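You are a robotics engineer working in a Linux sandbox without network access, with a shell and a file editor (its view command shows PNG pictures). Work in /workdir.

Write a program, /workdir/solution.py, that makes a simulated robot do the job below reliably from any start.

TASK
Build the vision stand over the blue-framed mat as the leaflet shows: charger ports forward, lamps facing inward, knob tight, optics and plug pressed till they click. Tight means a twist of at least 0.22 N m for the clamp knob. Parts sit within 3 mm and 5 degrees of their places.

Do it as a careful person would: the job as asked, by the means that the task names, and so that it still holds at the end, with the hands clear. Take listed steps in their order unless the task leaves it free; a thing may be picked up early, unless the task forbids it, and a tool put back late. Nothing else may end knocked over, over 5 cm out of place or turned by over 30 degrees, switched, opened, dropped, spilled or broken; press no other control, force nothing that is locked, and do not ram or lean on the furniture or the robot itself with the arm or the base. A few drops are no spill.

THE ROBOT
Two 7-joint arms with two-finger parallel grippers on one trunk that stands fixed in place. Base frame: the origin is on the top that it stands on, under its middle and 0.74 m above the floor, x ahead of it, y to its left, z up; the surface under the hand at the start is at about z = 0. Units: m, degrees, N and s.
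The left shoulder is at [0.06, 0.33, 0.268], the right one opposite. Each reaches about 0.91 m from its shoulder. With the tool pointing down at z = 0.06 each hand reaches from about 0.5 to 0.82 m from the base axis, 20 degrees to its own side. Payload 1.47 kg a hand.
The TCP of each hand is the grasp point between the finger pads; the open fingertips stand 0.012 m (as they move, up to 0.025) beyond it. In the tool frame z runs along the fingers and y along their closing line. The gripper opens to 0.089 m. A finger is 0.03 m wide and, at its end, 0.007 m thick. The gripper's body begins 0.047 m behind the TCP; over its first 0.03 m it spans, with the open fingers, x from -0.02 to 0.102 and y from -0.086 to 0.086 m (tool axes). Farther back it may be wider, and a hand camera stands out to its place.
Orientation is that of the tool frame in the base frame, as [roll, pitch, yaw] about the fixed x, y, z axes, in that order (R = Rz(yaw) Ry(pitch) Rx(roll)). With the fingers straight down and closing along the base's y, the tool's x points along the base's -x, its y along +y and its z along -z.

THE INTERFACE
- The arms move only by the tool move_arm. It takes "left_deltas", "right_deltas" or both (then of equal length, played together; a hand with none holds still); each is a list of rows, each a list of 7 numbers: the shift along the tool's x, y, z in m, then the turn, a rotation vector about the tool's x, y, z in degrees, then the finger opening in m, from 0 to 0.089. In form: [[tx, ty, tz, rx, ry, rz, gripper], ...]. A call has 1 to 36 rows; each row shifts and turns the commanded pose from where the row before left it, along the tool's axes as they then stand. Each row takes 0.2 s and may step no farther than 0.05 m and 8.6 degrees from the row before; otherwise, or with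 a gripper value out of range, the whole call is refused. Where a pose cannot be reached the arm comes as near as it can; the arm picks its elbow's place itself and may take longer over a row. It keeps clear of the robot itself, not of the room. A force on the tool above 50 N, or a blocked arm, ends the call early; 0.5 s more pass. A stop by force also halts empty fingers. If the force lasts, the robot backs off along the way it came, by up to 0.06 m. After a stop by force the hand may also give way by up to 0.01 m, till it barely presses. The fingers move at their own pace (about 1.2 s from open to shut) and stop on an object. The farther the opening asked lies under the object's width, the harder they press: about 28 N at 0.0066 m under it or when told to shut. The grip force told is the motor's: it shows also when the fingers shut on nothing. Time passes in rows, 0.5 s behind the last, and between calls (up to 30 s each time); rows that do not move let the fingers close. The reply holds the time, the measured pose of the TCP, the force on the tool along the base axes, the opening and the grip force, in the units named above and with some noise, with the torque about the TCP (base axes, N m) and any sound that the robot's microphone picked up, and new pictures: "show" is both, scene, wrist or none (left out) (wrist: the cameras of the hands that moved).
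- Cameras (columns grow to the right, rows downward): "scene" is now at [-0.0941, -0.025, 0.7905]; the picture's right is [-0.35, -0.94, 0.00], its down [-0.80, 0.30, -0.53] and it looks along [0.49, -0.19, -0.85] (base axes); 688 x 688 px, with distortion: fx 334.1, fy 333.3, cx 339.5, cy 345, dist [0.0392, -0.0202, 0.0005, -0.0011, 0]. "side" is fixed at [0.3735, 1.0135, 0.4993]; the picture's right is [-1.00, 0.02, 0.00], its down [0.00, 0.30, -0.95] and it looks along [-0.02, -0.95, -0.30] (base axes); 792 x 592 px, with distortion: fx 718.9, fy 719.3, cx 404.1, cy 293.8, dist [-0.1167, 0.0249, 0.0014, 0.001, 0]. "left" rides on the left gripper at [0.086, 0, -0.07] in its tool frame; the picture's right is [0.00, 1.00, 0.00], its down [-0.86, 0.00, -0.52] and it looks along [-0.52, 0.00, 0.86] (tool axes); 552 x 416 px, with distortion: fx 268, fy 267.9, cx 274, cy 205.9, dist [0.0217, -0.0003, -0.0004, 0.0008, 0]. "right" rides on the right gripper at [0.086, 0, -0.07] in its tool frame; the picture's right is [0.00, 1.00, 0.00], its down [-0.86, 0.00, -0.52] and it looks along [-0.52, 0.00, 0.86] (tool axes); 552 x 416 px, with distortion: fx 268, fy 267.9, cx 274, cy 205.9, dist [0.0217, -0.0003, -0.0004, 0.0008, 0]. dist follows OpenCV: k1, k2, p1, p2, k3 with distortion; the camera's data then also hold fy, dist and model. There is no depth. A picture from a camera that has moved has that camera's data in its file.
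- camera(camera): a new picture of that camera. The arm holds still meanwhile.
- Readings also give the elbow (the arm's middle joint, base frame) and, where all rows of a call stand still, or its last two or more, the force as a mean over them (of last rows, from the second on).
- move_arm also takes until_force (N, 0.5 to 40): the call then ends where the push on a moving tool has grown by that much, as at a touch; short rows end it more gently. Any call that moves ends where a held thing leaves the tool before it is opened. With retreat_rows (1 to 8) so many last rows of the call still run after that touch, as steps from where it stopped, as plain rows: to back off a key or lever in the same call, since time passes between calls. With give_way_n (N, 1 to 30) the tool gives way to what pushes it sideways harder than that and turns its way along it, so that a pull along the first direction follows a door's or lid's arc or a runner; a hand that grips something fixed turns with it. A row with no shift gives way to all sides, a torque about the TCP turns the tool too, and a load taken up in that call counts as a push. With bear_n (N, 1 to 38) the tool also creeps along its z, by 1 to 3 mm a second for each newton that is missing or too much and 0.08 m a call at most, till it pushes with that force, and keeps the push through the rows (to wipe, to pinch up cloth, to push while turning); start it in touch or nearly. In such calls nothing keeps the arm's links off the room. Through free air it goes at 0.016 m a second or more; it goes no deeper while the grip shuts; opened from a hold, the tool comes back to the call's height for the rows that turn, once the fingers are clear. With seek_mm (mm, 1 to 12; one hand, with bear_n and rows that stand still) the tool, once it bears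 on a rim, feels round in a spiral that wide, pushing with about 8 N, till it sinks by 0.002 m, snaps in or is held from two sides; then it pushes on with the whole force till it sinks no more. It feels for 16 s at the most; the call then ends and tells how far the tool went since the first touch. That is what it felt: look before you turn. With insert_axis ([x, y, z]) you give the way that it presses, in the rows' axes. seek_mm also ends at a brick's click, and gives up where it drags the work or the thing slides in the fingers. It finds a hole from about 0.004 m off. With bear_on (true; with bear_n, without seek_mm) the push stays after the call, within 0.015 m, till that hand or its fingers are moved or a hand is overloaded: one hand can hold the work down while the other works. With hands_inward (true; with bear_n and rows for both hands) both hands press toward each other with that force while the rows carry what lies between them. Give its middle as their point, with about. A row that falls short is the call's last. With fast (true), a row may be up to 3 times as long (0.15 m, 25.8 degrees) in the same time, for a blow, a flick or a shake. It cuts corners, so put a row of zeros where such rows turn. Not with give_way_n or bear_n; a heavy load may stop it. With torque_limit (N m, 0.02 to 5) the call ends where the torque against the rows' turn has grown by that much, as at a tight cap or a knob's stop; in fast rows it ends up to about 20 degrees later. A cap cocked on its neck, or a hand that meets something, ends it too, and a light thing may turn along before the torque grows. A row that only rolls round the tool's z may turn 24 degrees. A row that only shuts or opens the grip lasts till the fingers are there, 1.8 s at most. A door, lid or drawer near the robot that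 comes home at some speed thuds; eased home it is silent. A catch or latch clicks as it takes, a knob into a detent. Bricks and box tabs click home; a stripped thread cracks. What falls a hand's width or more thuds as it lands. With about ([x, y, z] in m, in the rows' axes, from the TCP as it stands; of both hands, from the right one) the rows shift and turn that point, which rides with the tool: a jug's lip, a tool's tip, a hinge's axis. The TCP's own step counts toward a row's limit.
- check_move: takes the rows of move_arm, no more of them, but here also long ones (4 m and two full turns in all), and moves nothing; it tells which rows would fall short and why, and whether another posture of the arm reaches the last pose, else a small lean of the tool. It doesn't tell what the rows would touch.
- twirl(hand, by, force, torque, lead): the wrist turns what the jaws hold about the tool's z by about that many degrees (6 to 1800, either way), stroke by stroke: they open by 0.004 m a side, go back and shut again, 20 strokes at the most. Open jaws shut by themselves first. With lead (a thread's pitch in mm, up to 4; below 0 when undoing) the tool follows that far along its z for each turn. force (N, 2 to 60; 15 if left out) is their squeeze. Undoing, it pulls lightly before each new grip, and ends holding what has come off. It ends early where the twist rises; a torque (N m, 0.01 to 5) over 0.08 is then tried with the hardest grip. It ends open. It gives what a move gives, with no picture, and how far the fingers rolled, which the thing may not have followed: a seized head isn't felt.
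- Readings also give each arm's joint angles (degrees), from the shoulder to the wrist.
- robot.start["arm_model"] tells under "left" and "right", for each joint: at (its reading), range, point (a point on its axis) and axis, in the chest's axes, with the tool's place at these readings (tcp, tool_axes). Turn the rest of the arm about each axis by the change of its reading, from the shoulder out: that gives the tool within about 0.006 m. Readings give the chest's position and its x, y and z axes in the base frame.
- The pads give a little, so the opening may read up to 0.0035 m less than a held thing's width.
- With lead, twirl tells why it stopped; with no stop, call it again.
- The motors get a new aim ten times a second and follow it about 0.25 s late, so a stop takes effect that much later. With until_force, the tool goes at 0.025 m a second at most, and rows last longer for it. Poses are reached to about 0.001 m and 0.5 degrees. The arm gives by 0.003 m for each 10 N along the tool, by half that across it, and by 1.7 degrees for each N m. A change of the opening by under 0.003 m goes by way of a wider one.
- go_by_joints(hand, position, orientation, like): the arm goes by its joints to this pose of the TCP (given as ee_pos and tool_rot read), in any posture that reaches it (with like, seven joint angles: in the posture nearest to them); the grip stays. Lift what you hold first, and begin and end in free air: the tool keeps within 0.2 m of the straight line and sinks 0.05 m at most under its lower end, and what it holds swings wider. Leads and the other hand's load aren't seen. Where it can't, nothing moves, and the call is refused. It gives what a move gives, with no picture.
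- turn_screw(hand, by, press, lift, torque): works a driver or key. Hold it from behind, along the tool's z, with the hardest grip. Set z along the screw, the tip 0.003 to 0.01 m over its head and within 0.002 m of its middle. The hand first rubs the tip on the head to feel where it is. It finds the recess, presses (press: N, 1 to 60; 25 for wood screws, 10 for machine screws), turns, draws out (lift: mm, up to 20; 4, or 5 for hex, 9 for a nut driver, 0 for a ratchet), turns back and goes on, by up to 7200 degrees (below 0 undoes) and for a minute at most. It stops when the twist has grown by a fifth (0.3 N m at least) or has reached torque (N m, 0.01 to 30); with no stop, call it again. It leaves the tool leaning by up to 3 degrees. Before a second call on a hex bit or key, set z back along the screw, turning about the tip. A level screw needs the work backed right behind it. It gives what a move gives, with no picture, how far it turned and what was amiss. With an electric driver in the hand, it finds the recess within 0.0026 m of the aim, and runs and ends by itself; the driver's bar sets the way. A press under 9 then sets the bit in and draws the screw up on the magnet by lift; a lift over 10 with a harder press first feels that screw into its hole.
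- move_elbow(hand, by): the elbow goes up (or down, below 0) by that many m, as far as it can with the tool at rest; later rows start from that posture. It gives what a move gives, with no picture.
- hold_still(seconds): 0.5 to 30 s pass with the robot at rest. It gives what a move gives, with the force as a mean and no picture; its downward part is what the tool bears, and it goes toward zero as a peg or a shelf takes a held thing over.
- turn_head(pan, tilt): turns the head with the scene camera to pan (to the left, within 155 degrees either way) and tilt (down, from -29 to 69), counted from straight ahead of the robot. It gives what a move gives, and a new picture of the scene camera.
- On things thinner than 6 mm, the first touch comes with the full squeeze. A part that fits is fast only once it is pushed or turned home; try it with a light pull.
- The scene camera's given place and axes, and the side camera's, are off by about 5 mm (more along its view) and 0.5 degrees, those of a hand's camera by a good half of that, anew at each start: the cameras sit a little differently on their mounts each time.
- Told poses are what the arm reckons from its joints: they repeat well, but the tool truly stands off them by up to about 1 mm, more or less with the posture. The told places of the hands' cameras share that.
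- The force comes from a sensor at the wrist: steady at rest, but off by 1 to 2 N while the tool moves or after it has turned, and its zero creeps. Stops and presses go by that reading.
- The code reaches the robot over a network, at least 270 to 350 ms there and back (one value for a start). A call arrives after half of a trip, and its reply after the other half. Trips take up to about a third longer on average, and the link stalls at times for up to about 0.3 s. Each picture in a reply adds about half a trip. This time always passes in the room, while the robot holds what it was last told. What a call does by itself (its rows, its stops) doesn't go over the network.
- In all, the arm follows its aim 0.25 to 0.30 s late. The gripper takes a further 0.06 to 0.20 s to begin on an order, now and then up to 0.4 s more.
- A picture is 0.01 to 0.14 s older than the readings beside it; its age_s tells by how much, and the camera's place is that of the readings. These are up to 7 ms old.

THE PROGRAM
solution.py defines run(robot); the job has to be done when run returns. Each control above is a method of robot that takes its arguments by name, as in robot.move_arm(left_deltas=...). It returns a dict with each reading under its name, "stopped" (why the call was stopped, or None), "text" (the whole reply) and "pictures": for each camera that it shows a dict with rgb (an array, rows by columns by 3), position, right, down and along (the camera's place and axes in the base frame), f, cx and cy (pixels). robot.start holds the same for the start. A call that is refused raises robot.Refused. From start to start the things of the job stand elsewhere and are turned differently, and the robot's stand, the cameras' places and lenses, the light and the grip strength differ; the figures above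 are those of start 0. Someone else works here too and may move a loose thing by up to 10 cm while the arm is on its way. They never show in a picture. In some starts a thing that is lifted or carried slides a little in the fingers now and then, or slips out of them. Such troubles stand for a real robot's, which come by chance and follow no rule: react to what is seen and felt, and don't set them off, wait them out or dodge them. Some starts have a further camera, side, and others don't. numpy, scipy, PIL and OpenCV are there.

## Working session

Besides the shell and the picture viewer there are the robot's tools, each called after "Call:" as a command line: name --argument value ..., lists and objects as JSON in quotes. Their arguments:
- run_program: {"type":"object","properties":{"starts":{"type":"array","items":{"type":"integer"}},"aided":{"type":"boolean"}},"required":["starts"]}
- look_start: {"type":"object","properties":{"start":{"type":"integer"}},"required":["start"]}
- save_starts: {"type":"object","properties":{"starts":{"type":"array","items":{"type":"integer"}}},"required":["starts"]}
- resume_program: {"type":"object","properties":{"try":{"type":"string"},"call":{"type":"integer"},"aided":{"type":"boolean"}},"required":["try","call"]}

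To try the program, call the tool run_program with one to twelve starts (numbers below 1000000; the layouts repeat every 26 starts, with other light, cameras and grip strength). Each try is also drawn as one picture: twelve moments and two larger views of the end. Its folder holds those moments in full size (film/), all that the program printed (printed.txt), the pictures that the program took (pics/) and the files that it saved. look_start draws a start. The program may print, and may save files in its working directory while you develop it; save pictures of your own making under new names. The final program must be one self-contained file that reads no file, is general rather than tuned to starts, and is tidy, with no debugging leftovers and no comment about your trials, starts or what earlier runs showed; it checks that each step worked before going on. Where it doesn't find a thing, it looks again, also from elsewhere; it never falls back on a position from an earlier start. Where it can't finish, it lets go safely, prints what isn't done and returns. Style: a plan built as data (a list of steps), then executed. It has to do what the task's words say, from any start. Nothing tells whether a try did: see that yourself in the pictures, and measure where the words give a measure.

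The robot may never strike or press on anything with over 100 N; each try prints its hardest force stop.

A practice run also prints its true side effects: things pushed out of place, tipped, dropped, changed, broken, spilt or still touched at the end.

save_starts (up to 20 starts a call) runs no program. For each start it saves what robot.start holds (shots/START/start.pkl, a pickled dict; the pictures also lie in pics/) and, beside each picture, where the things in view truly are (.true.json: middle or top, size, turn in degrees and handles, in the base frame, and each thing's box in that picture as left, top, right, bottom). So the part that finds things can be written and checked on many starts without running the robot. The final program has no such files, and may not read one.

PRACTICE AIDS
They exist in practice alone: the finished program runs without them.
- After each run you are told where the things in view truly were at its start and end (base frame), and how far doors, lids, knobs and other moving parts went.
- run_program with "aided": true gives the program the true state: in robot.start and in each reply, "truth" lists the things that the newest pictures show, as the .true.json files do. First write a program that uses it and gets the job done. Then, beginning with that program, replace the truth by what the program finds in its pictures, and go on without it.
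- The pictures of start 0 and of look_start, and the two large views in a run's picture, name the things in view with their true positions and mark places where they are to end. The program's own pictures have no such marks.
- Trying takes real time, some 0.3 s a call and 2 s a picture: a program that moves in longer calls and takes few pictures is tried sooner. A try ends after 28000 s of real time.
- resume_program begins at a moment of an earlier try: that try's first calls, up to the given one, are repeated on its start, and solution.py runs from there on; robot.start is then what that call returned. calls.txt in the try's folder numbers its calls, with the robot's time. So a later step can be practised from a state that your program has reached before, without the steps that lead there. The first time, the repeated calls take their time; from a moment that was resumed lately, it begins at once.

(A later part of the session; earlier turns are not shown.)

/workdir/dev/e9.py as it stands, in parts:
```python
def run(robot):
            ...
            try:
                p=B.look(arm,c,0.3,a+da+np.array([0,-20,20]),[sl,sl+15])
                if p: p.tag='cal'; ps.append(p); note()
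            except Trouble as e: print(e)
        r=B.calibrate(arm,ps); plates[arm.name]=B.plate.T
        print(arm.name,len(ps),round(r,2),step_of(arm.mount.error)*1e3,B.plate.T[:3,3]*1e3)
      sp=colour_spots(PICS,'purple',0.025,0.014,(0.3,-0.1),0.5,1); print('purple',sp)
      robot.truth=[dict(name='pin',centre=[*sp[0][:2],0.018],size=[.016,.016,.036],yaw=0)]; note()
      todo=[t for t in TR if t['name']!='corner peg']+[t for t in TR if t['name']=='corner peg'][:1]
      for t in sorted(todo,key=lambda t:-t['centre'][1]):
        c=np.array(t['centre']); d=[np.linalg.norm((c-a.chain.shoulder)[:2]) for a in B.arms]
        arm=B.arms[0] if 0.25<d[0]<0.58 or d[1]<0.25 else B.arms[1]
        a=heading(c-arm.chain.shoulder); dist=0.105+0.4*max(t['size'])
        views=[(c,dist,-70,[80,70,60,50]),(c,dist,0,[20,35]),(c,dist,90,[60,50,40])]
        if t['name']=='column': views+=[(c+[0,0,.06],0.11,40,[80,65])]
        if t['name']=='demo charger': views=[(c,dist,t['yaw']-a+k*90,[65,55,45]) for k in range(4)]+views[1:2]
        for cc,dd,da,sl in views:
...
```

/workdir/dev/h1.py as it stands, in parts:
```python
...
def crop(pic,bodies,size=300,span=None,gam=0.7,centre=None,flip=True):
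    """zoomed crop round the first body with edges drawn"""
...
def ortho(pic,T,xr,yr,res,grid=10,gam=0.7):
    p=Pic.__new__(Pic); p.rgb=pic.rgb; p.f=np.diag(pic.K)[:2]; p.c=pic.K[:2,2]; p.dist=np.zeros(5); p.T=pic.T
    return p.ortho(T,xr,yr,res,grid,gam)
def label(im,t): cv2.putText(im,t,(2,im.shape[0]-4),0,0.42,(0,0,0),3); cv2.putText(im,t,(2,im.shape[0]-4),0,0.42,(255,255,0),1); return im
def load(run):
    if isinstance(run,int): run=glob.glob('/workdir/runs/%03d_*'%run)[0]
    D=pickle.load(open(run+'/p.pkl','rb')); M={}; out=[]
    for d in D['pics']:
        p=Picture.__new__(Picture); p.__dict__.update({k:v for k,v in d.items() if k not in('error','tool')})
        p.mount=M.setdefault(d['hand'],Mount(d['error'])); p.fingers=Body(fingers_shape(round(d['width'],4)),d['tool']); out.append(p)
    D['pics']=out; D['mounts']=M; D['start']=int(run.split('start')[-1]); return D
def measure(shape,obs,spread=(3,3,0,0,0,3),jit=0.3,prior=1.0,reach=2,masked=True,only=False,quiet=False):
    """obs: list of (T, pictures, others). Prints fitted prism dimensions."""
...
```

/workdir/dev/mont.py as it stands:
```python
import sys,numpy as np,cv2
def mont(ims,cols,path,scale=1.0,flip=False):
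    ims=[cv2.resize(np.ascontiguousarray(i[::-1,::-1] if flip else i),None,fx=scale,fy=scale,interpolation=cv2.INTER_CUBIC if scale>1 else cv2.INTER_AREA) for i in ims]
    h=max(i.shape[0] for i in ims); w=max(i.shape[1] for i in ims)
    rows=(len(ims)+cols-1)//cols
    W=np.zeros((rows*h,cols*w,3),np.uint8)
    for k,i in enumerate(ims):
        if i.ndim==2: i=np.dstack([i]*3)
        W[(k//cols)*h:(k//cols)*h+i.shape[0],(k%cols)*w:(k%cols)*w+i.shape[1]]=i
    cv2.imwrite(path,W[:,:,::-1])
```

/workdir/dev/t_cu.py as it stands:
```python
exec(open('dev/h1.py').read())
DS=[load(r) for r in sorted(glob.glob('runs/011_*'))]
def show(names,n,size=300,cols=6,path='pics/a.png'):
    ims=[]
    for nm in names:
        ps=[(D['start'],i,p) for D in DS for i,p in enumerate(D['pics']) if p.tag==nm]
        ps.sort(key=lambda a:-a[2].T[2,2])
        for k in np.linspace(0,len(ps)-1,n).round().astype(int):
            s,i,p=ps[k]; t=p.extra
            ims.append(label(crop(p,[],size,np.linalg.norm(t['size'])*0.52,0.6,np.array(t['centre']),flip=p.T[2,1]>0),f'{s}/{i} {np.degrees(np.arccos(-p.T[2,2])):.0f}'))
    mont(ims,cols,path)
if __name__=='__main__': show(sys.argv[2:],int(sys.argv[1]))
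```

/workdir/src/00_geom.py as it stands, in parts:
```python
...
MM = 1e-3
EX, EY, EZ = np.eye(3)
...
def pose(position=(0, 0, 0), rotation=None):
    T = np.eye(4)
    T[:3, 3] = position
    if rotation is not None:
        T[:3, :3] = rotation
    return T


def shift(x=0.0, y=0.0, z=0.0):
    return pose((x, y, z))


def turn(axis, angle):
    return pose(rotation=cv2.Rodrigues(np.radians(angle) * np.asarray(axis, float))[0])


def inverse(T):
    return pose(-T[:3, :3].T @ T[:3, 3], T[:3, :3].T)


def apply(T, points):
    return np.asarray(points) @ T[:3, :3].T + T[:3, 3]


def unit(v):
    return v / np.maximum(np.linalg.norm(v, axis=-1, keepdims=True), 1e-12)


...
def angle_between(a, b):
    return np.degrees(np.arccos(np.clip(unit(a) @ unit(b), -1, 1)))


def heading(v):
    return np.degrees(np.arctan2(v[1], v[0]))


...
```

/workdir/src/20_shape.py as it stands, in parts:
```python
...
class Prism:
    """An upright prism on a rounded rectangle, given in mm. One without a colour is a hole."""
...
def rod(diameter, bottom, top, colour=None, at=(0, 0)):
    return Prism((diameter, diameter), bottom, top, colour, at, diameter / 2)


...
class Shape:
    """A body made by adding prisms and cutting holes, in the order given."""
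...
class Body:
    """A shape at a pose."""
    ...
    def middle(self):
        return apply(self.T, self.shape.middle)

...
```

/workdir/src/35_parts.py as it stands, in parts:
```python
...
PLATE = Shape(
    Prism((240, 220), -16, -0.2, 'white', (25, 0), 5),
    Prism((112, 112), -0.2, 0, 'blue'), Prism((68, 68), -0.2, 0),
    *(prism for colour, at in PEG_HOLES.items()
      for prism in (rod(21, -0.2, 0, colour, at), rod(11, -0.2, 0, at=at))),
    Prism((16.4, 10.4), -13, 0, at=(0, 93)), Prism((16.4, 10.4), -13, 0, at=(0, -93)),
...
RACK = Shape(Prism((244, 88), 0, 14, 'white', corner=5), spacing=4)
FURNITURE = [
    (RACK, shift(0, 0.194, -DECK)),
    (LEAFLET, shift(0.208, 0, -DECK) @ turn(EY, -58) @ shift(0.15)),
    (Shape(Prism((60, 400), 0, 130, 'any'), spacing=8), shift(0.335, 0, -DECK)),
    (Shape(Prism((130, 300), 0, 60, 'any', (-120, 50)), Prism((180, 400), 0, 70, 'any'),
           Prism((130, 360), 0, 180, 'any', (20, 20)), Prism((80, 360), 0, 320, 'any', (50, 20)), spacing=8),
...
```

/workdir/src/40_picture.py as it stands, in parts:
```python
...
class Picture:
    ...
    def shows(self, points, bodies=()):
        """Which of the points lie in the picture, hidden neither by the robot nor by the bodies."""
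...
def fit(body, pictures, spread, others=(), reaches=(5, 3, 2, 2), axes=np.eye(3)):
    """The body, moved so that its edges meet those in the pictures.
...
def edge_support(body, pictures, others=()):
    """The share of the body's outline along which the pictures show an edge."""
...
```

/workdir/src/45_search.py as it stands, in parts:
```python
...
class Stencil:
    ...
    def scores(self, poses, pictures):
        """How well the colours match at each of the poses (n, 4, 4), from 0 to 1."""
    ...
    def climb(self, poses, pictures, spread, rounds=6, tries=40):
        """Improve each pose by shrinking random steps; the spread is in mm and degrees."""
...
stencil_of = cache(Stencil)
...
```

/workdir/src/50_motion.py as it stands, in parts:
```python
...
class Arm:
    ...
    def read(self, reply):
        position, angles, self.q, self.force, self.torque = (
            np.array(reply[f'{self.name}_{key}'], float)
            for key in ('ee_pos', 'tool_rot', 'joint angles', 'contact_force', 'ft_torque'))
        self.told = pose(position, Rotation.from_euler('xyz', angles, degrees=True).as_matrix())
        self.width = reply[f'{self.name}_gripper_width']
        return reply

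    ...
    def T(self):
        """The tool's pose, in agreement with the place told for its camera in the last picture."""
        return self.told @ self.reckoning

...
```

View /workdir/pics/a.png

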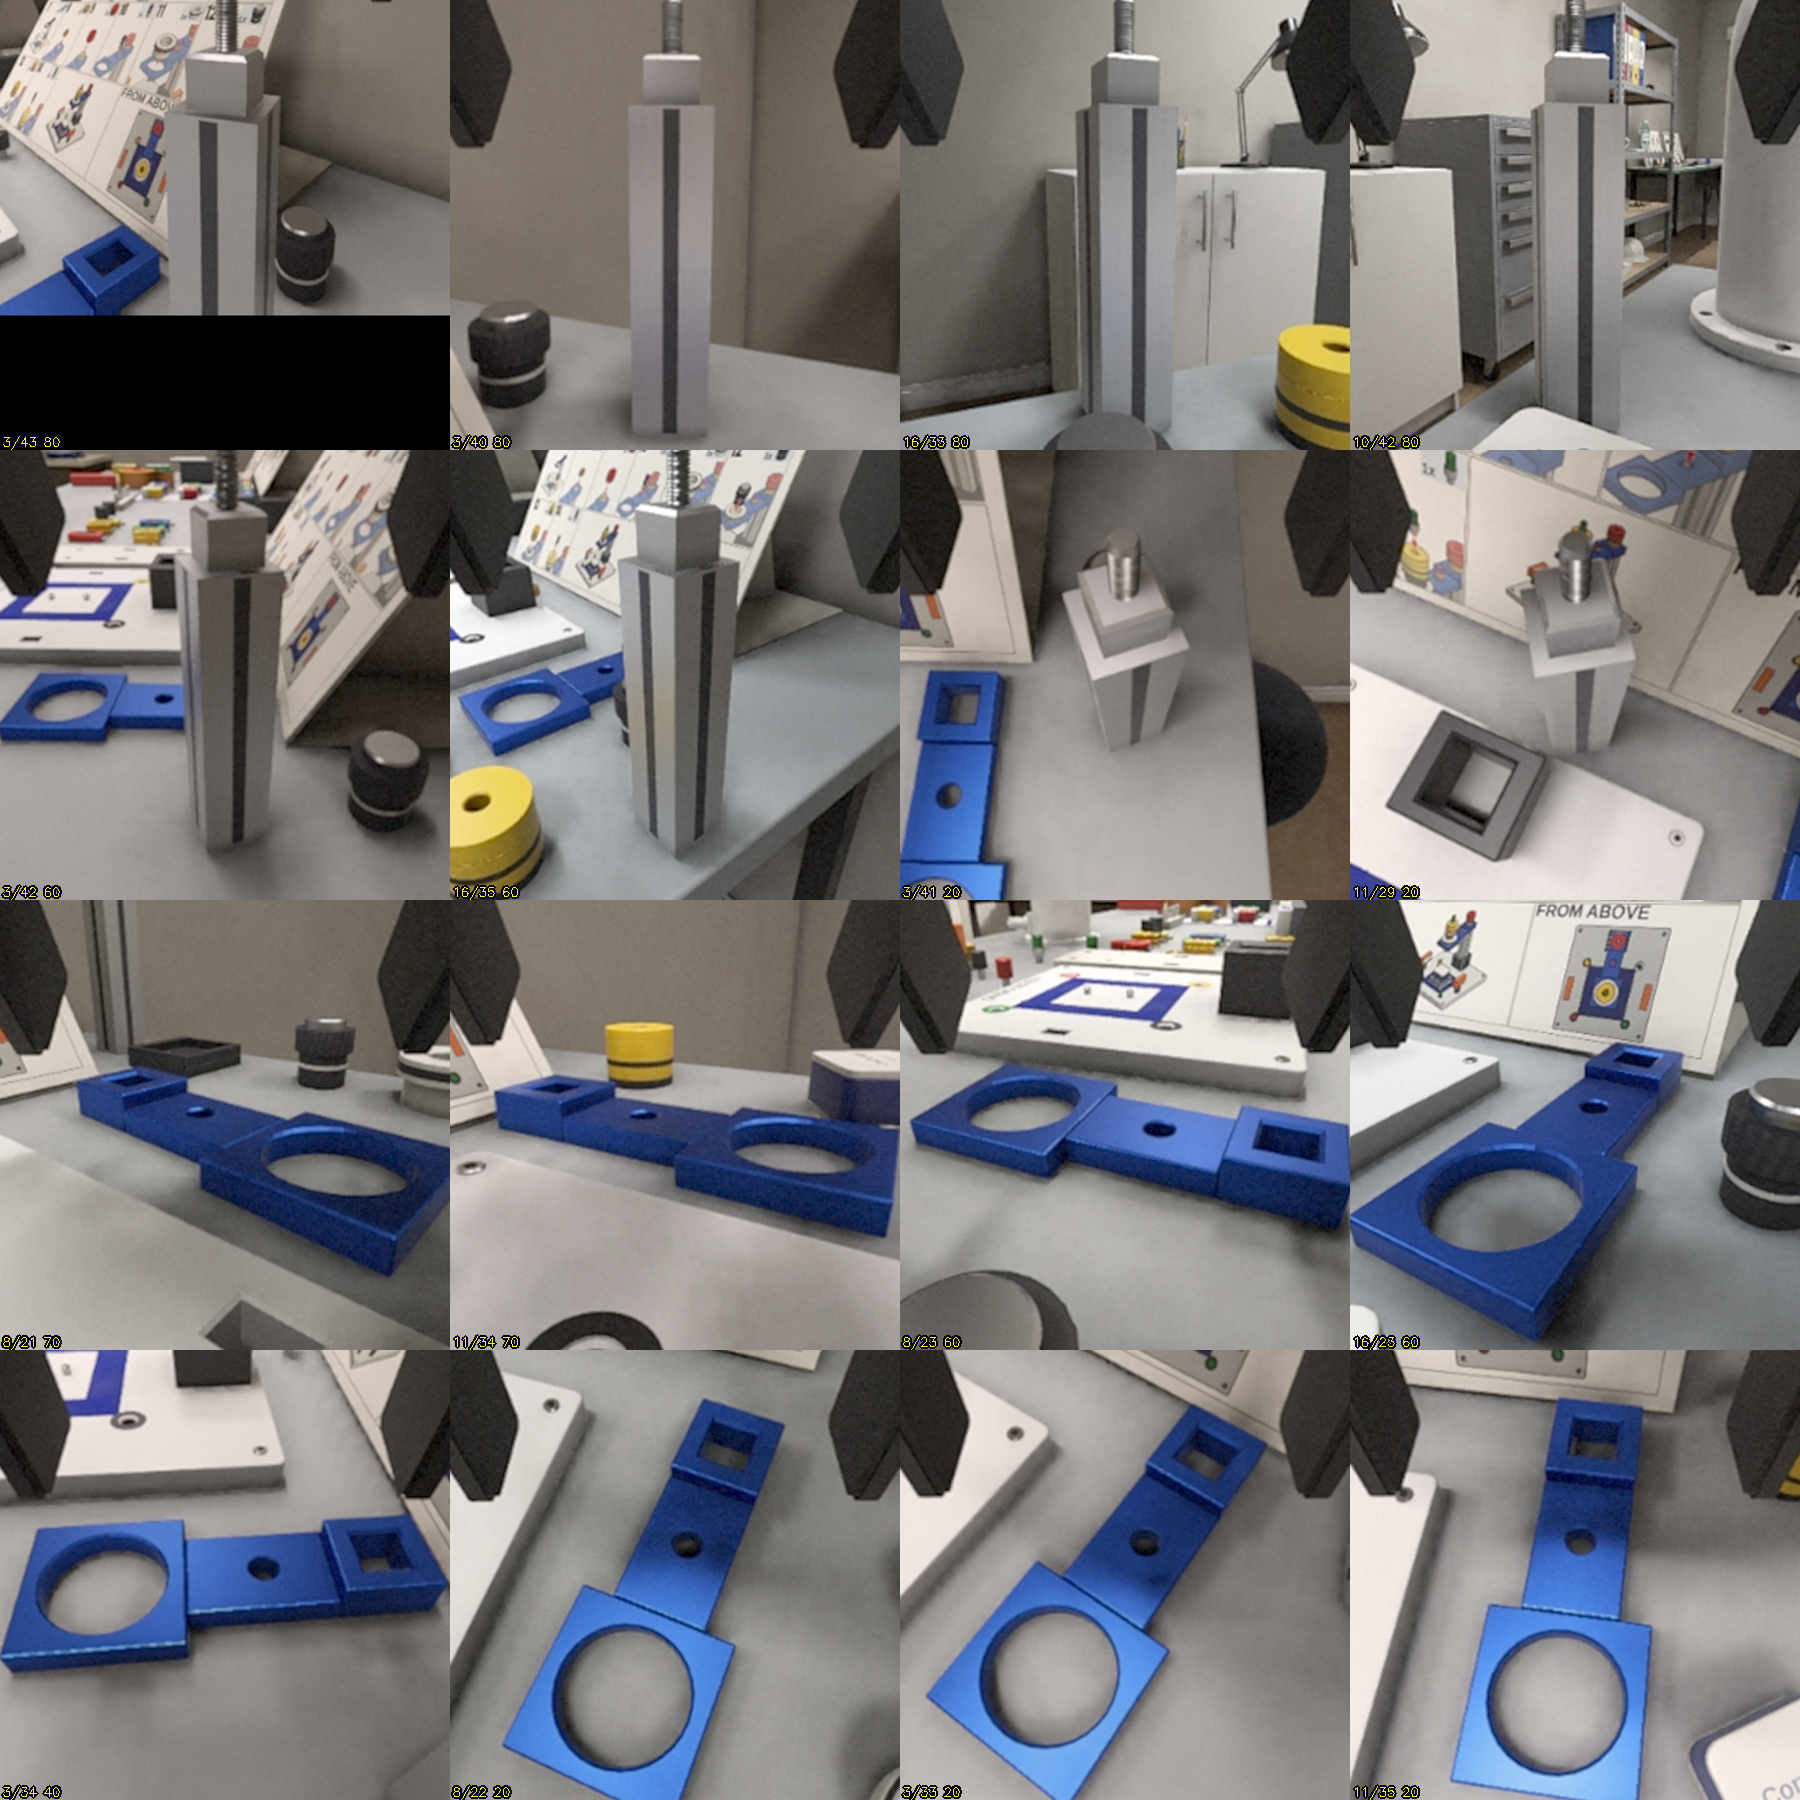

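```bash
cd /workdir && rm pics/a.png; python3 - <<'E'
__name__='x'
exec(open('/workdir/dev/t_cu.py').read())
ims=[]
for D in DS:
    ps=[p for p in D['pics'] if p.tag=='demo charger']
    if not ps: continue
    t=ps[0].extra; T=pose([*t['centre'][:2],0])@turn(EZ,t['yaw'])
    for k in range(5):
        F=T@turn(EZ,90*k)@shift((26 if k%2==0 else 25)*MM,0,0.015)@turn(EZ,90)@turn(EX,90) if k<4 else T@shift(z=0.03)
        p=max(ps,key=lambda p:unit(p.eye-F[:3,3])@F[:3,2])
        ims.append(label(ortho(p,F,(-30,30),(-28,28),0.22,10,0.6),f"{D['start']} {['+x','+y','-x','-y','top'][k]} {angle_between(p.eye-F[:3,3],F[:3,2]):.0f}"))
mont(ims,5,'pics/a.png')
E
```

```text
(no output)
```

View /workdir/pics/a.png

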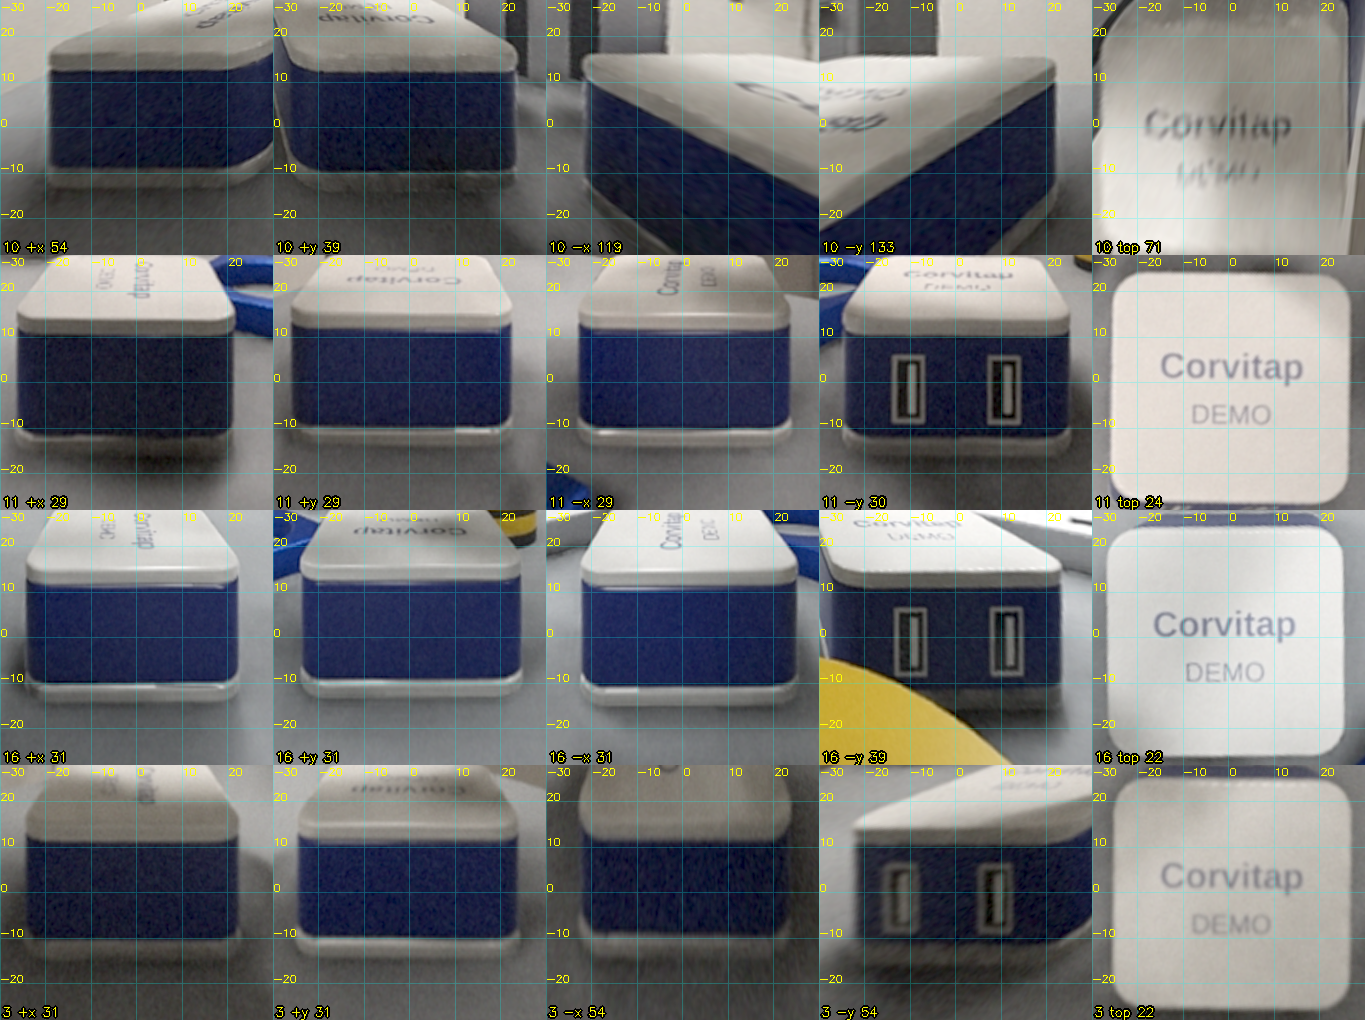

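```bash
cd /workdir && cat > src/36_kit.py <<'E'
def peg_shape(colour):
    return Shape(rod(8, 0, 10, 'grey'), rod(16, 10, 29, colour), rod(14, 29, 30, colour), spacing=1.5)


NEST = Shape(Prism((62, 60), 0, 16, 'dark'), Prism((51, 53), 8, 16), rod(6.5, 0, 8, at=(18, 0)), rod(6.5, 0, 8, at=(-18, 0)))
CHARGER = Shape(Prism((50, 52), 0, 4, 'grey', corner=7), Prism((50, 52), 4, 26.5, 'blue', corner=7),
                Prism((50, 52), 26.5, 30, 'white', corner=7))
LAMP = Shape(Prism((16, 10), 0, 12, 'grey'), Prism((20, 14), 12, 42, 'dark'), Prism((54, 16), 42, 64, 'orange', corner=1.5),
             Prism((48, 0.4), 44.5, 61.5, 'grey', (0, 8.2)))
COLUMN = Shape(Prism((30, 30), 0, 128, 'grey'), Prism((30.2, 5), 2, 126, 'dark'), Prism((5, 30.2), 2, 126, 'dark'),
               Prism((20, 20), 128, 146, 'grey'), rod(8, 146, 169, 'grey'))
BOOM = Shape(Prism((66, 66), 0, 12, 'blue', (-115, 0)), Prism((64, 36), 0, 12, 'blue', (-50, 0)),
             Prism((36, 36), 0, 19, 'blue'), rod(49, 0, 12, at=(-115, 0)), rod(11, 0, 12, at=(-48, 0)),
             Prism((21, 21), 0, 19))
COLLAR = Shape(rod(26, 0, 10, 'brass'), rod(9, 0, 10), rod(12, 8.5, 10), spacing=1.5)
KNOB = Shape(rod(29, 0, 4, 'red'), rod(34, 4, 22, 'red'), rod(8, 0, 22), spacing=1.5)
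PIN = Shape(rod(10, 0, 14, 'brass'), rod(15, 14, 22, 'purple'), rod(15, 22, 27, 'brass'), rod(15, 27, 35, 'purple'),
            rod(13, 35, 36, 'purple'), spacing=1.5)
RING = Shape(rod(48, 0, 16, 'grey'), rod(58, 16, 19, 'grey'), rod(58, 19, 24, 'dark'), rod(58, 24, 27, 'white'),
             rod(31, 0, 27))
LENS = Shape(rod(30, 0, 11, 'dark'), rod(30, 11, 14, 'grey'), rod(30, 14, 22, 'dark'), rod(36, 22, 36, 'dark'),
             rod(25, 36, 42, 'grey'))
CAMERA = Shape(rod(44, 0, 6, 'dark'), rod(44, 6, 13, 'yellow'), rod(44, 13, 17, 'dark'), rod(44, 17, 37, 'yellow'),
               rod(9, 27, 37))
PLUG = Shape(rod(9, 0, 9, 'grey'), rod(16, 9, 19, 'grey'), rod(14, 19, 33, 'green'), rod(10, 33, 35, 'green'), spacing=1.5)


E
cat > dev/t_meas.py <<'E'
exec(open('dev/h1.py').read())
DS=[load(r) for r in sorted(glob.glob('runs/011_*'))]
K={'corner peg':(peg_shape('red'),0),'side lamp':(LAMP,-90),'part nest':(NEST,90),'demo charger':(CHARGER,90),'column':(COLUMN,0),'camera arm':(BOOM,90),'clamp collar':(COLLAR,0),'clamp knob':(KNOB,0),'pin':(PIN,0),'ring light':(RING,0),'lens':(LENS,0),'camera':(CAMERA,0),'radio plug':(PLUG,0)}
ims=[]
for nm,(sh,dy) in K.items():
    if len(sys.argv)>1 and not any(a in nm for a in sys.argv[1:]): continue
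    obs=[]; info=[]
    for D in DS:
        for t in D['truth']:
            ps=[p for p in D['pics'] if p.tag==nm and p.extra['centre']==t['centre']]
            if len(ps)<2: continue
            T=pose([*t['centre'][:2],0])@turn(EZ,t['yaw']+dy)@shift(*-sh.middle[:2]); T0=T
            if nm=='pin': T=stencil_of(sh).climb(T[None],ps,(3,3,0,0,0,0))[0][0]
            b=fit(Body(sh,T),ps,(3,3,0,0,0,3)); sup=edge_support(b,ps)
            info.append('%.2f/%.2f'%(sup,stencil_of(sh).scores(b.T[None],ps)[0]))
            if sup>0.3: obs.append((b.T,ps,()))
    print(nm,*info); measure(sh,obs,reach=4,prior=2.0)
    al=sorted([(p.T[2,2],i,j) for i,o in enumerate(obs) for j,p in enumerate(o[1])])
    for _,i,j in (al[-1],al[0]): p=obs[i][1][j]; ims.append(crop(p,[Body(sh,obs[i][0])],300,sh.radius*1.05,0.6,flip=False))
mont(ims,6,'pics/a.png')
E
python3 dev/t_meas.py
```

```text
corner peg 0.60/0.68 0.48/0.59 0.69/0.45 0.62/0.51 0.56/0.40
res 0.951 -> 0.362  bias 0.54
   grey sx 8>7.98 z0 0>0.48
   red sx 16>15.87 z0 10>12.15 z1 29>28.97
   red sx 14>15.79 z0 29>28.90 z1 30>29.54
side lamp 0.73/0.77 0.77/0.86 0.48/0.51 0.55/0.56 0.67/0.75 0.49/0.66 0.74/0.74 0.65/0.62 0.60/0.66
res 0.858 -> 0.342  bias 0.37
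   grey sx 16>16.12 sy 10>10.18 z0 0>0.67
   dark sx 20>19.57 sy 14>13.64 z0 12>12.51 z1 42>40.09
   orange sx 54>54.14 sy 16>15.44 z0 42>40.58 z1 64>63.71
   grey sx 48>46.61 sy 0.4>0.00 y 8.2>8.44 z0 44.5>43.93 z1 61.5>60.38
part nest 0.66/0.00 0.74/0.49 0.79/0.24 0.47/0.00
res 0.845 -> 0.293  bias 0.33
   dark sx 62>62.07 sy 60>60.15 z0 0>0.16 z1 16>15.75
   None sx 51>52.99 sy 53>54.99 z0 8>7.74 z1 16>16.09
   None sx 6.5>6.55 x 18>17.83 z1 8>7.63
   None sx 6.5>8.25 x -18>-18.08 z1 8>8.05
demo charger 0.84/0.56 0.71/0.63 0.78/0.69 0.84/0.51
res 0.644 -> 0.250  bias 0.20
   grey sx 50>49.35 sy 52>51.49 z0 0>0.30
   blue sx 50>50.22 sy 52>52.07 z0 4>4.43
   white sx 50>49.93 sy 52>52.21 z0 26.5>26.60 z1 30>29.93
column 0.58/0.88 0.58/0.86 0.67/0.82 0.61/0.70
res 0.805 -> 0.271  bias 0.22
   grey sx 30>30.39 sy 30>30.43 z0 0>0.39 z1 128>129.31
   dark sx 30.2>30.37 sy 5>6.14 z0 2>1.97 z1 126>127.78
   dark sx 5>6.18 sy 30.2>30.64 z0 2>1.49 z1 126>127.98
   grey sx 20>20.23 sy 20>20.15 z0 128>128.59 z1 146>146.23
   grey sx 8>7.37 z0 146>145.79 z1 169>168.38
camera arm 0.53/0.65 0.49/0.84 0.52/0.86 0.46/0.91 0.51/0.79
res 1.175 -> 0.463  bias 1.90
   blue sx 66>65.41 sy 66>65.34 x -115>-114.37 z0 0>-0.13 z1 12>11.10
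   blue sy 36>38.71 x -50>-49.34 z0 0>0.00 z1 12>11.12
   blue sx 36>38.63 sy 36>38.75 z0 0>-0.03 z1 19>18.22
   None sx 49>51.26 x -115>-114.19 z0 0>0.56 z1 12>10.54
   None sx 11>12.21 x -48>-48.75 z0 0>0.82 z1 12>11.83
   None sx 21>22.20 sy 21>21.86 z0 0>-0.01 z1 19>18.90
clamp collar 0.74/0.99 0.64/0.92 0.66/0.62 0.21/0.10
res 0.638 -> 0.249  bias 0.57
   brass sx 26>26.09 z0 0>-0.12 z1 10>9.93
   None sx 9>9.40
   None sx 12>12.65 z0 8.5>7.56 z1 10>10.04
clamp knob 0.62/0.92 0.74/0.93 0.56/0.94 0.71/0.94 0.47/0.82
res 0.772 -> 0.225  bias 0.30
   red sx 29>28.30 z0 0>-0.05
   red sx 34>33.73 z0 4>4.88 z1 22>22.09
   None sx 8>8.65 z1 22>22.10
pin 0.33/0.68 0.38/0.83 0.32/0.79 0.38/0.76
res 1.455 -> 0.389  bias 0.92
   brass sx 10>11.61 z0 0>0.34
   purple sx 15>16.18 z0 14>15.89
   brass sx 15>16.79 z0 22>23.75
   purple sx 15>16.35 z0 27>29.04 z1 35>36.71
   purple sx 13>16.18 z0 35>36.72 z1 36>36.69
ring light 0.10/0.29 0.82/0.57 0.60/0.67
res 0.849 -> 0.223  bias 0.17
   grey sx 48>49.56 z0 0>-0.45
   grey sx 58>56.41 z0 16>15.38
   dark sx 58>58.14 z0 19>18.50
   white sx 58>58.27 z0 24>23.75 z1 27>26.83
   None sx 31>30.72 z0 0>-0.14 z1 27>26.28
lens 0.72/0.71 0.63/0.90 0.65/0.61
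res 0.869 -> 0.328  bias 0.64
   dark sx 30>30.04 z0 0>0.22
   grey sx 30>30.31 z0 11>12.19
   dark sx 30>30.14 z0 14>14.66
   dark sx 36>36.01 z0 22>21.80 z1 36>35.88
   grey sx 25>24.61 z0 36>35.75 z1 42>41.82
camera 0.70/0.74 0.69/0.42 0.69/0.89 0.75/0.32
res 0.838 -> 0.171  bias 0.29
   dark sx 44>44.32 z0 0>0.03
   yellow sx 44>44.09 z0 6>6.34
   dark sx 44>44.42 z0 13>13.88
   yellow sx 44>44.13 z0 17>17.97 z1 37>37.14
   None sx 9>11.50 z0 27>25.11 z1 37>37.15
radio plug 0.55/0.75 0.60/0.67 0.49/0.54
res 0.767 -> 0.354  bias -0.37
   grey sx 9>10.45 z0 0>1.08
   grey sx 16>15.90 z0 9>9.12 z1 19>19.15
   green sx 14>14.35 z0 19>18.59 z1 33>33.27
   green sx 10>10.38 z0 33>32.44 z1 35>35.24
```

View /workdir/pics/a.png

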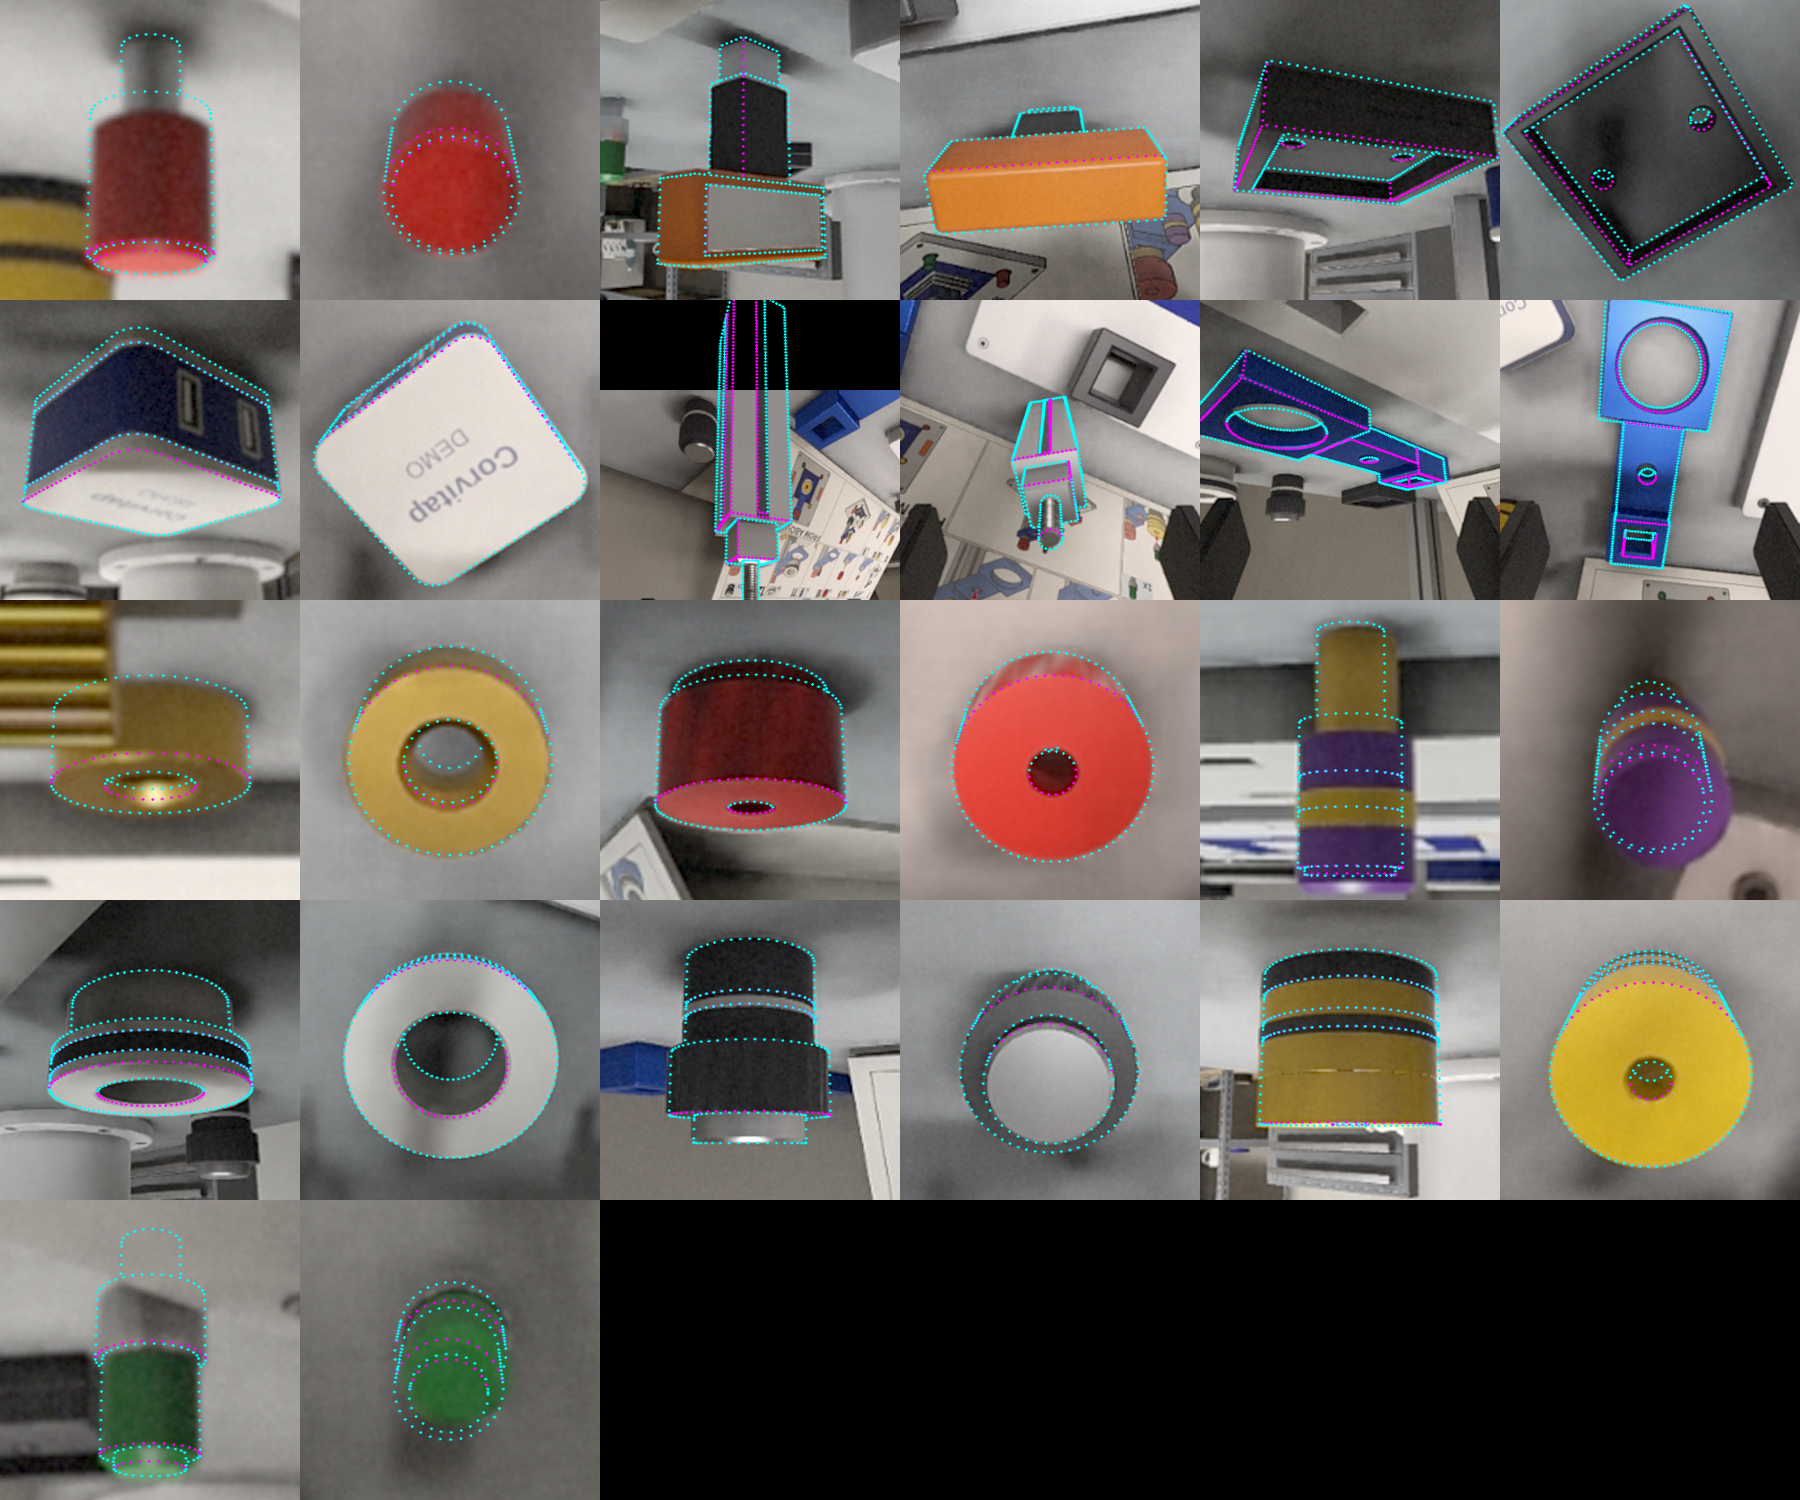

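```bash
cd /workdir && cat > src/36_kit.py <<'E'
def peg_shape(colour):
    return Shape(rod(8, 0, 12, 'grey'), rod(16, 12, 29.5, colour), spacing=1.5)


NEST = Shape(Prism((62, 60), 0, 16, 'dark'), Prism((53, 55), 8, 16), rod(7, 0, 8, at=(18, 0)), rod(7, 0, 8, at=(-18, 0)))
CHARGER = Shape(Prism((50, 52), 0, 4, 'grey', corner=7), Prism((50, 52), 4, 26.5, 'blue', corner=7),
                Prism((50, 52), 26.5, 30, 'white', corner=7))
LAMP = Shape(Prism((16, 10), 0, 12, 'grey'), Prism((20, 14), 12, 40.3, 'dark', corner=1), Prism((54, 15.8), 40.3, 63.7, 'orange', corner=1.5),
             Prism((47, 0.4), 43.7, 60.3, 'grey', (0, 8.1)))
COLUMN = Shape(Prism((30, 30), 0, 129.5, 'grey'), Prism((30.2, 6), 2, 128, 'dark'), Prism((6, 30.2), 2, 128, 'dark'),
               Prism((20, 20), 129.5, 146.5, 'grey'), rod(7.6, 146.5, 168.5, 'grey'))
BOOM = Shape(Prism((66, 66), 0, 11, 'blue', (-114, 0)), Prism((62, 38), 0, 11, 'blue', (-50, 0)),
             Prism((38, 38), 0, 18.5, 'blue'), rod(51, 0, 11, at=(-114, 0)), rod(12.4, 0, 11, at=(-49, 0)),
             Prism((21.5, 21.5), 0, 18.5))
COLLAR = Shape(rod(26, 0, 10, 'brass'), rod(9.2, 0, 10), rod(12.6, 9, 10), spacing=1.5)
KNOB = Shape(rod(28, 0, 5, 'red'), rod(34, 5, 22, 'red'), rod(8.6, 0, 22), spacing=1.5)
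PIN = Shape(rod(12, 0, 16, 'brass'), rod(17, 16, 24, 'purple'), rod(17, 24, 29, 'brass'), rod(17, 29, 37.5, 'purple'),
            spacing=1.5)
RING = Shape(rod(50, 0, 15.5, 'grey'), rod(58, 15.5, 18.5, 'grey'), rod(58, 18.5, 24, 'dark'), rod(58, 24, 27, 'white'),
             rod(31, 0, 27))
LENS = Shape(rod(30, 0, 12, 'dark'), rod(30, 12, 14.5, 'grey'), rod(30, 14.5, 22, 'dark'), rod(36, 22, 36, 'dark'),
             rod(25, 36, 41.7, 'grey'))
CAMERA = Shape(rod(44, 0, 6, 'dark'), rod(44, 6, 14, 'yellow'), rod(44, 14, 18, 'dark'), rod(44, 18, 37, 'yellow'),
               rod(11.5, 25, 37))
PLUG = Shape(rod(10, 0, 9, 'grey'), rod(16, 9, 19, 'grey'), rod(14, 19, 33, 'green'), rod(10.4, 33, 35, 'green'), spacing=1.5)


E
python3 dev/t_meas.py peg nest arm pin ring plug; cat > dev/t_pl.py <<'E'
exec(open('dev/h1.py').read())
DS=[load(r) for r in sorted(glob.glob('runs/011_*'))]
obs=[];ro=[]; ims=[]
for D in DS:
  for h in ('left','right'):
    T=D['plates'][h]; c=apply(T,(0.116,0,0.04))
    ps=[p for p in D['pics'] if p.hand==h and p.shows(np.array([c,T[:3,3]])).all() and np.linalg.norm(p.eye-c)<0.36]
    obs.append((fit(Body(PLATE,T),ps,(1,1,0,0,0,.3)).T,ps,()))
  b=Body(RACK,T@FURNITURE[0][1]); ps=[p for p in D['pics'] if p.shows(b.middle[None]).all() and np.linalg.norm(p.eye-b.middle)<0.4]
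  b=fit(b,ps,(8,8,0,0,0,3),reaches=(8,6,4,3,2)); print(len(ps),(inverse(T)@b.T)[:3,3]*1e3,heading(b.T[:,0]),heading(T[:,0]),edge_support(b,ps)); ro.append((b.T,ps,()))
  if len(ims)<2: ims.append(crop(min(ps,key=lambda p:p.T[2,2]+3*np.linalg.norm(p.eye-b.middle)),[b],600,0.15,flip=False))
measure(PLATE,obs,reach=3,prior=2.);measure(RACK,ro,reach=3,prior=3.)
al=sorted([(np.linalg.norm(p.eye-apply(D['plates'][p.hand],(0.116,0,0.04))),i,j) for i,D in enumerate(DS) for j,p in enumerate(D['pics']) if p.shows(apply(D['plate'],[(0.116,0,0.04)])).all()])
for _,i,j in al[:4]:
    p=DS[i]['pics'][j]; T=DS[i]['plates'][p.hand]; ims.append(crop(p,[Body(PLATE,T)],600,0.06,0.5,apply(T,(0.116,0,0.03)),False))
mont(ims,3,'pics/a.png',0.8)
E
python3 dev/t_pl.py
```

```text
corner peg 0.73/0.75 0.60/0.65 0.87/0.45 0.79/0.51 0.60/0.42
res 0.625 -> 0.314  bias 0.42
   grey sx 8>7.99 z0 0>0.66
   red sx 16>15.92 z0 12>12.20 z1 29.5>29.38
part nest 0.66/0.00 0.79/0.52 0.80/0.16 0.51/0.00
res 0.778 -> 0.255  bias 0.23
   dark sx 62>62.12 sy 60>60.20 z0 0>0.15 z1 16>15.77
   None sx 53>53.21 sy 55>55.11 z0 8>7.69 z1 16>16.15
   None sx 7>7.66 x 18>17.74 z0 0>-0.89 z1 8>7.98
   None sx 7>8.31 x -18>-18.04 z1 8>8.04
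camera arm 0.78/0.89 0.67/0.86 0.72/0.85 0.59/0.86 0.70/0.79
res 0.857 -> 0.426  bias 2.42
   blue sx 66>65.35 sy 66>65.33 x -114>-113.83 z0 0>-0.03 z1 11>10.84
   blue sy 38>39.03 x -50>-49.98 z0 0>0.29 z1 11>10.88
   blue sx 38>39.55 sy 38>39.08 z0 0>0.21 z1 18.5>17.82
   None sx 51>51.94 x -114>-113.82 z0 0>0.54 z1 11>10.70
   None sx 12.4>12.40 x -49>-48.44 z0 0>1.36 z1 11>12.05
   None sx 21.5>22.43 sy 21.5>22.11 z0 0>0.55 z1 18.5>18.97
pin 0.57/0.71 0.83/0.80 0.74/0.72 0.87/0.75
res 0.720 -> 0.249  bias -0.22
   brass sx 12>12.10 z0 0>0.29
   purple sx 17>17.12 z0 16>16.35
   brass sx 17>17.46 z0 24>24.36
   purple sx 17>17.18 z0 29>29.39 z1 37.5>37.39
ring light 0.08/0.29 0.76/0.59 0.71/0.65
res 0.871 -> 0.215  bias 0.33
   grey sx 50>50.14 z0 0>-0.20
   grey sx 58>56.58 z0 15.5>15.38
   dark sx 58>58.21 z0 18.5>18.55
   white sx 58>58.36 z0 24>23.70 z1 27>26.81
   None sx 31>30.66 z0 0>-0.16 z1 27>26.30
radio plug 0.56/0.62 0.60/0.67 0.51/0.45
res 0.801 -> 0.393  bias -0.43
   grey sx 10>10.54 z0 0>0.85
   grey sx 16>15.91 z0 9>9.12 z1 19>19.14
   green sx 14>14.37 z0 19>18.59 z1 33>33.24
   green sx 10.4>11.27 z0 33>32.65 z1 35>35.08
13 [ -6.85 191.34 -16.  ] -0.0607496343838518 -0.12299883607404441 0.7297509316522311
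12 [ -5.66 191.07 -16.  ] -0.6863237854577694 -0.33267553651288667 0.6444065847774882
9 [ -3.34 190.7  -16.  ] -0.27624013584007545 0.2260686233651522 0.6787714072000379
10 [ -3.15 190.21 -16.  ] -0.1189429642786847 -0.00046212905975773227 0.6391660980892468
10 [ -2.75 190.27 -16.  ] 0.5084975989250728 0.1269963611865743 0.6630421975383574
res 0.319 -> 0.137  bias -0.06
   white sx 240>240.02 sy 220>219.96 x 25>25.04 z0 -16>-16.11 z1 -0.2>-0.65
   blue sx 112>112.54 sy 112>112.54
   None sx 68>68.34 sy 68>68.33
   dark sx 21>20.89 x 62>62.37 y -62>-62.37
   None sx 11>11.70 x 62>62.31 y -62>-62.31
   yellow sx 21>21.09 x 62>62.32 y 62>62.23
   None sx 11>8.35 x 62>62.08 y 62>62.34
   green sx 21>20.88 x -62>-62.31 y -62>-62.39
   None sx 11>9.25 x -62>-60.91 y -62>-62.62
   red sx 21>20.78 x -62>-62.29 y 62>62.25
   None sx 11>7.53 x -62>-62.20 y 62>62.14
   None sx 16.4>17.29 sy 10.4>11.79 y 93>93.56 z0 -13>-15.15
   None sx 16.4>16.46 sy 10.4>13.04 y -93>-93.33 z0 -13>-13.69
   dark sx 52>47.87 sy 52>53.89 x 116>113.54 z0 -0.2>-0.08 z1 40>41.28
   None sx 32>32.76 sy 32>33.09 x 116>114.88 z0 -0.2>-3.09 z1 40>39.98
   any sx 6>5.94 x 18>18.16 z0 -0.2>-0.10 z1 6>4.52
   any sx 6>6.07 x -18>-18.07 z0 -0.2>0.03 z1 6>4.33
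res 0.565 -> 0.247  bias 0.20
   white sx 244>241.08 sy 88>87.93 z0 0>0.25 z1 14>14.01
```

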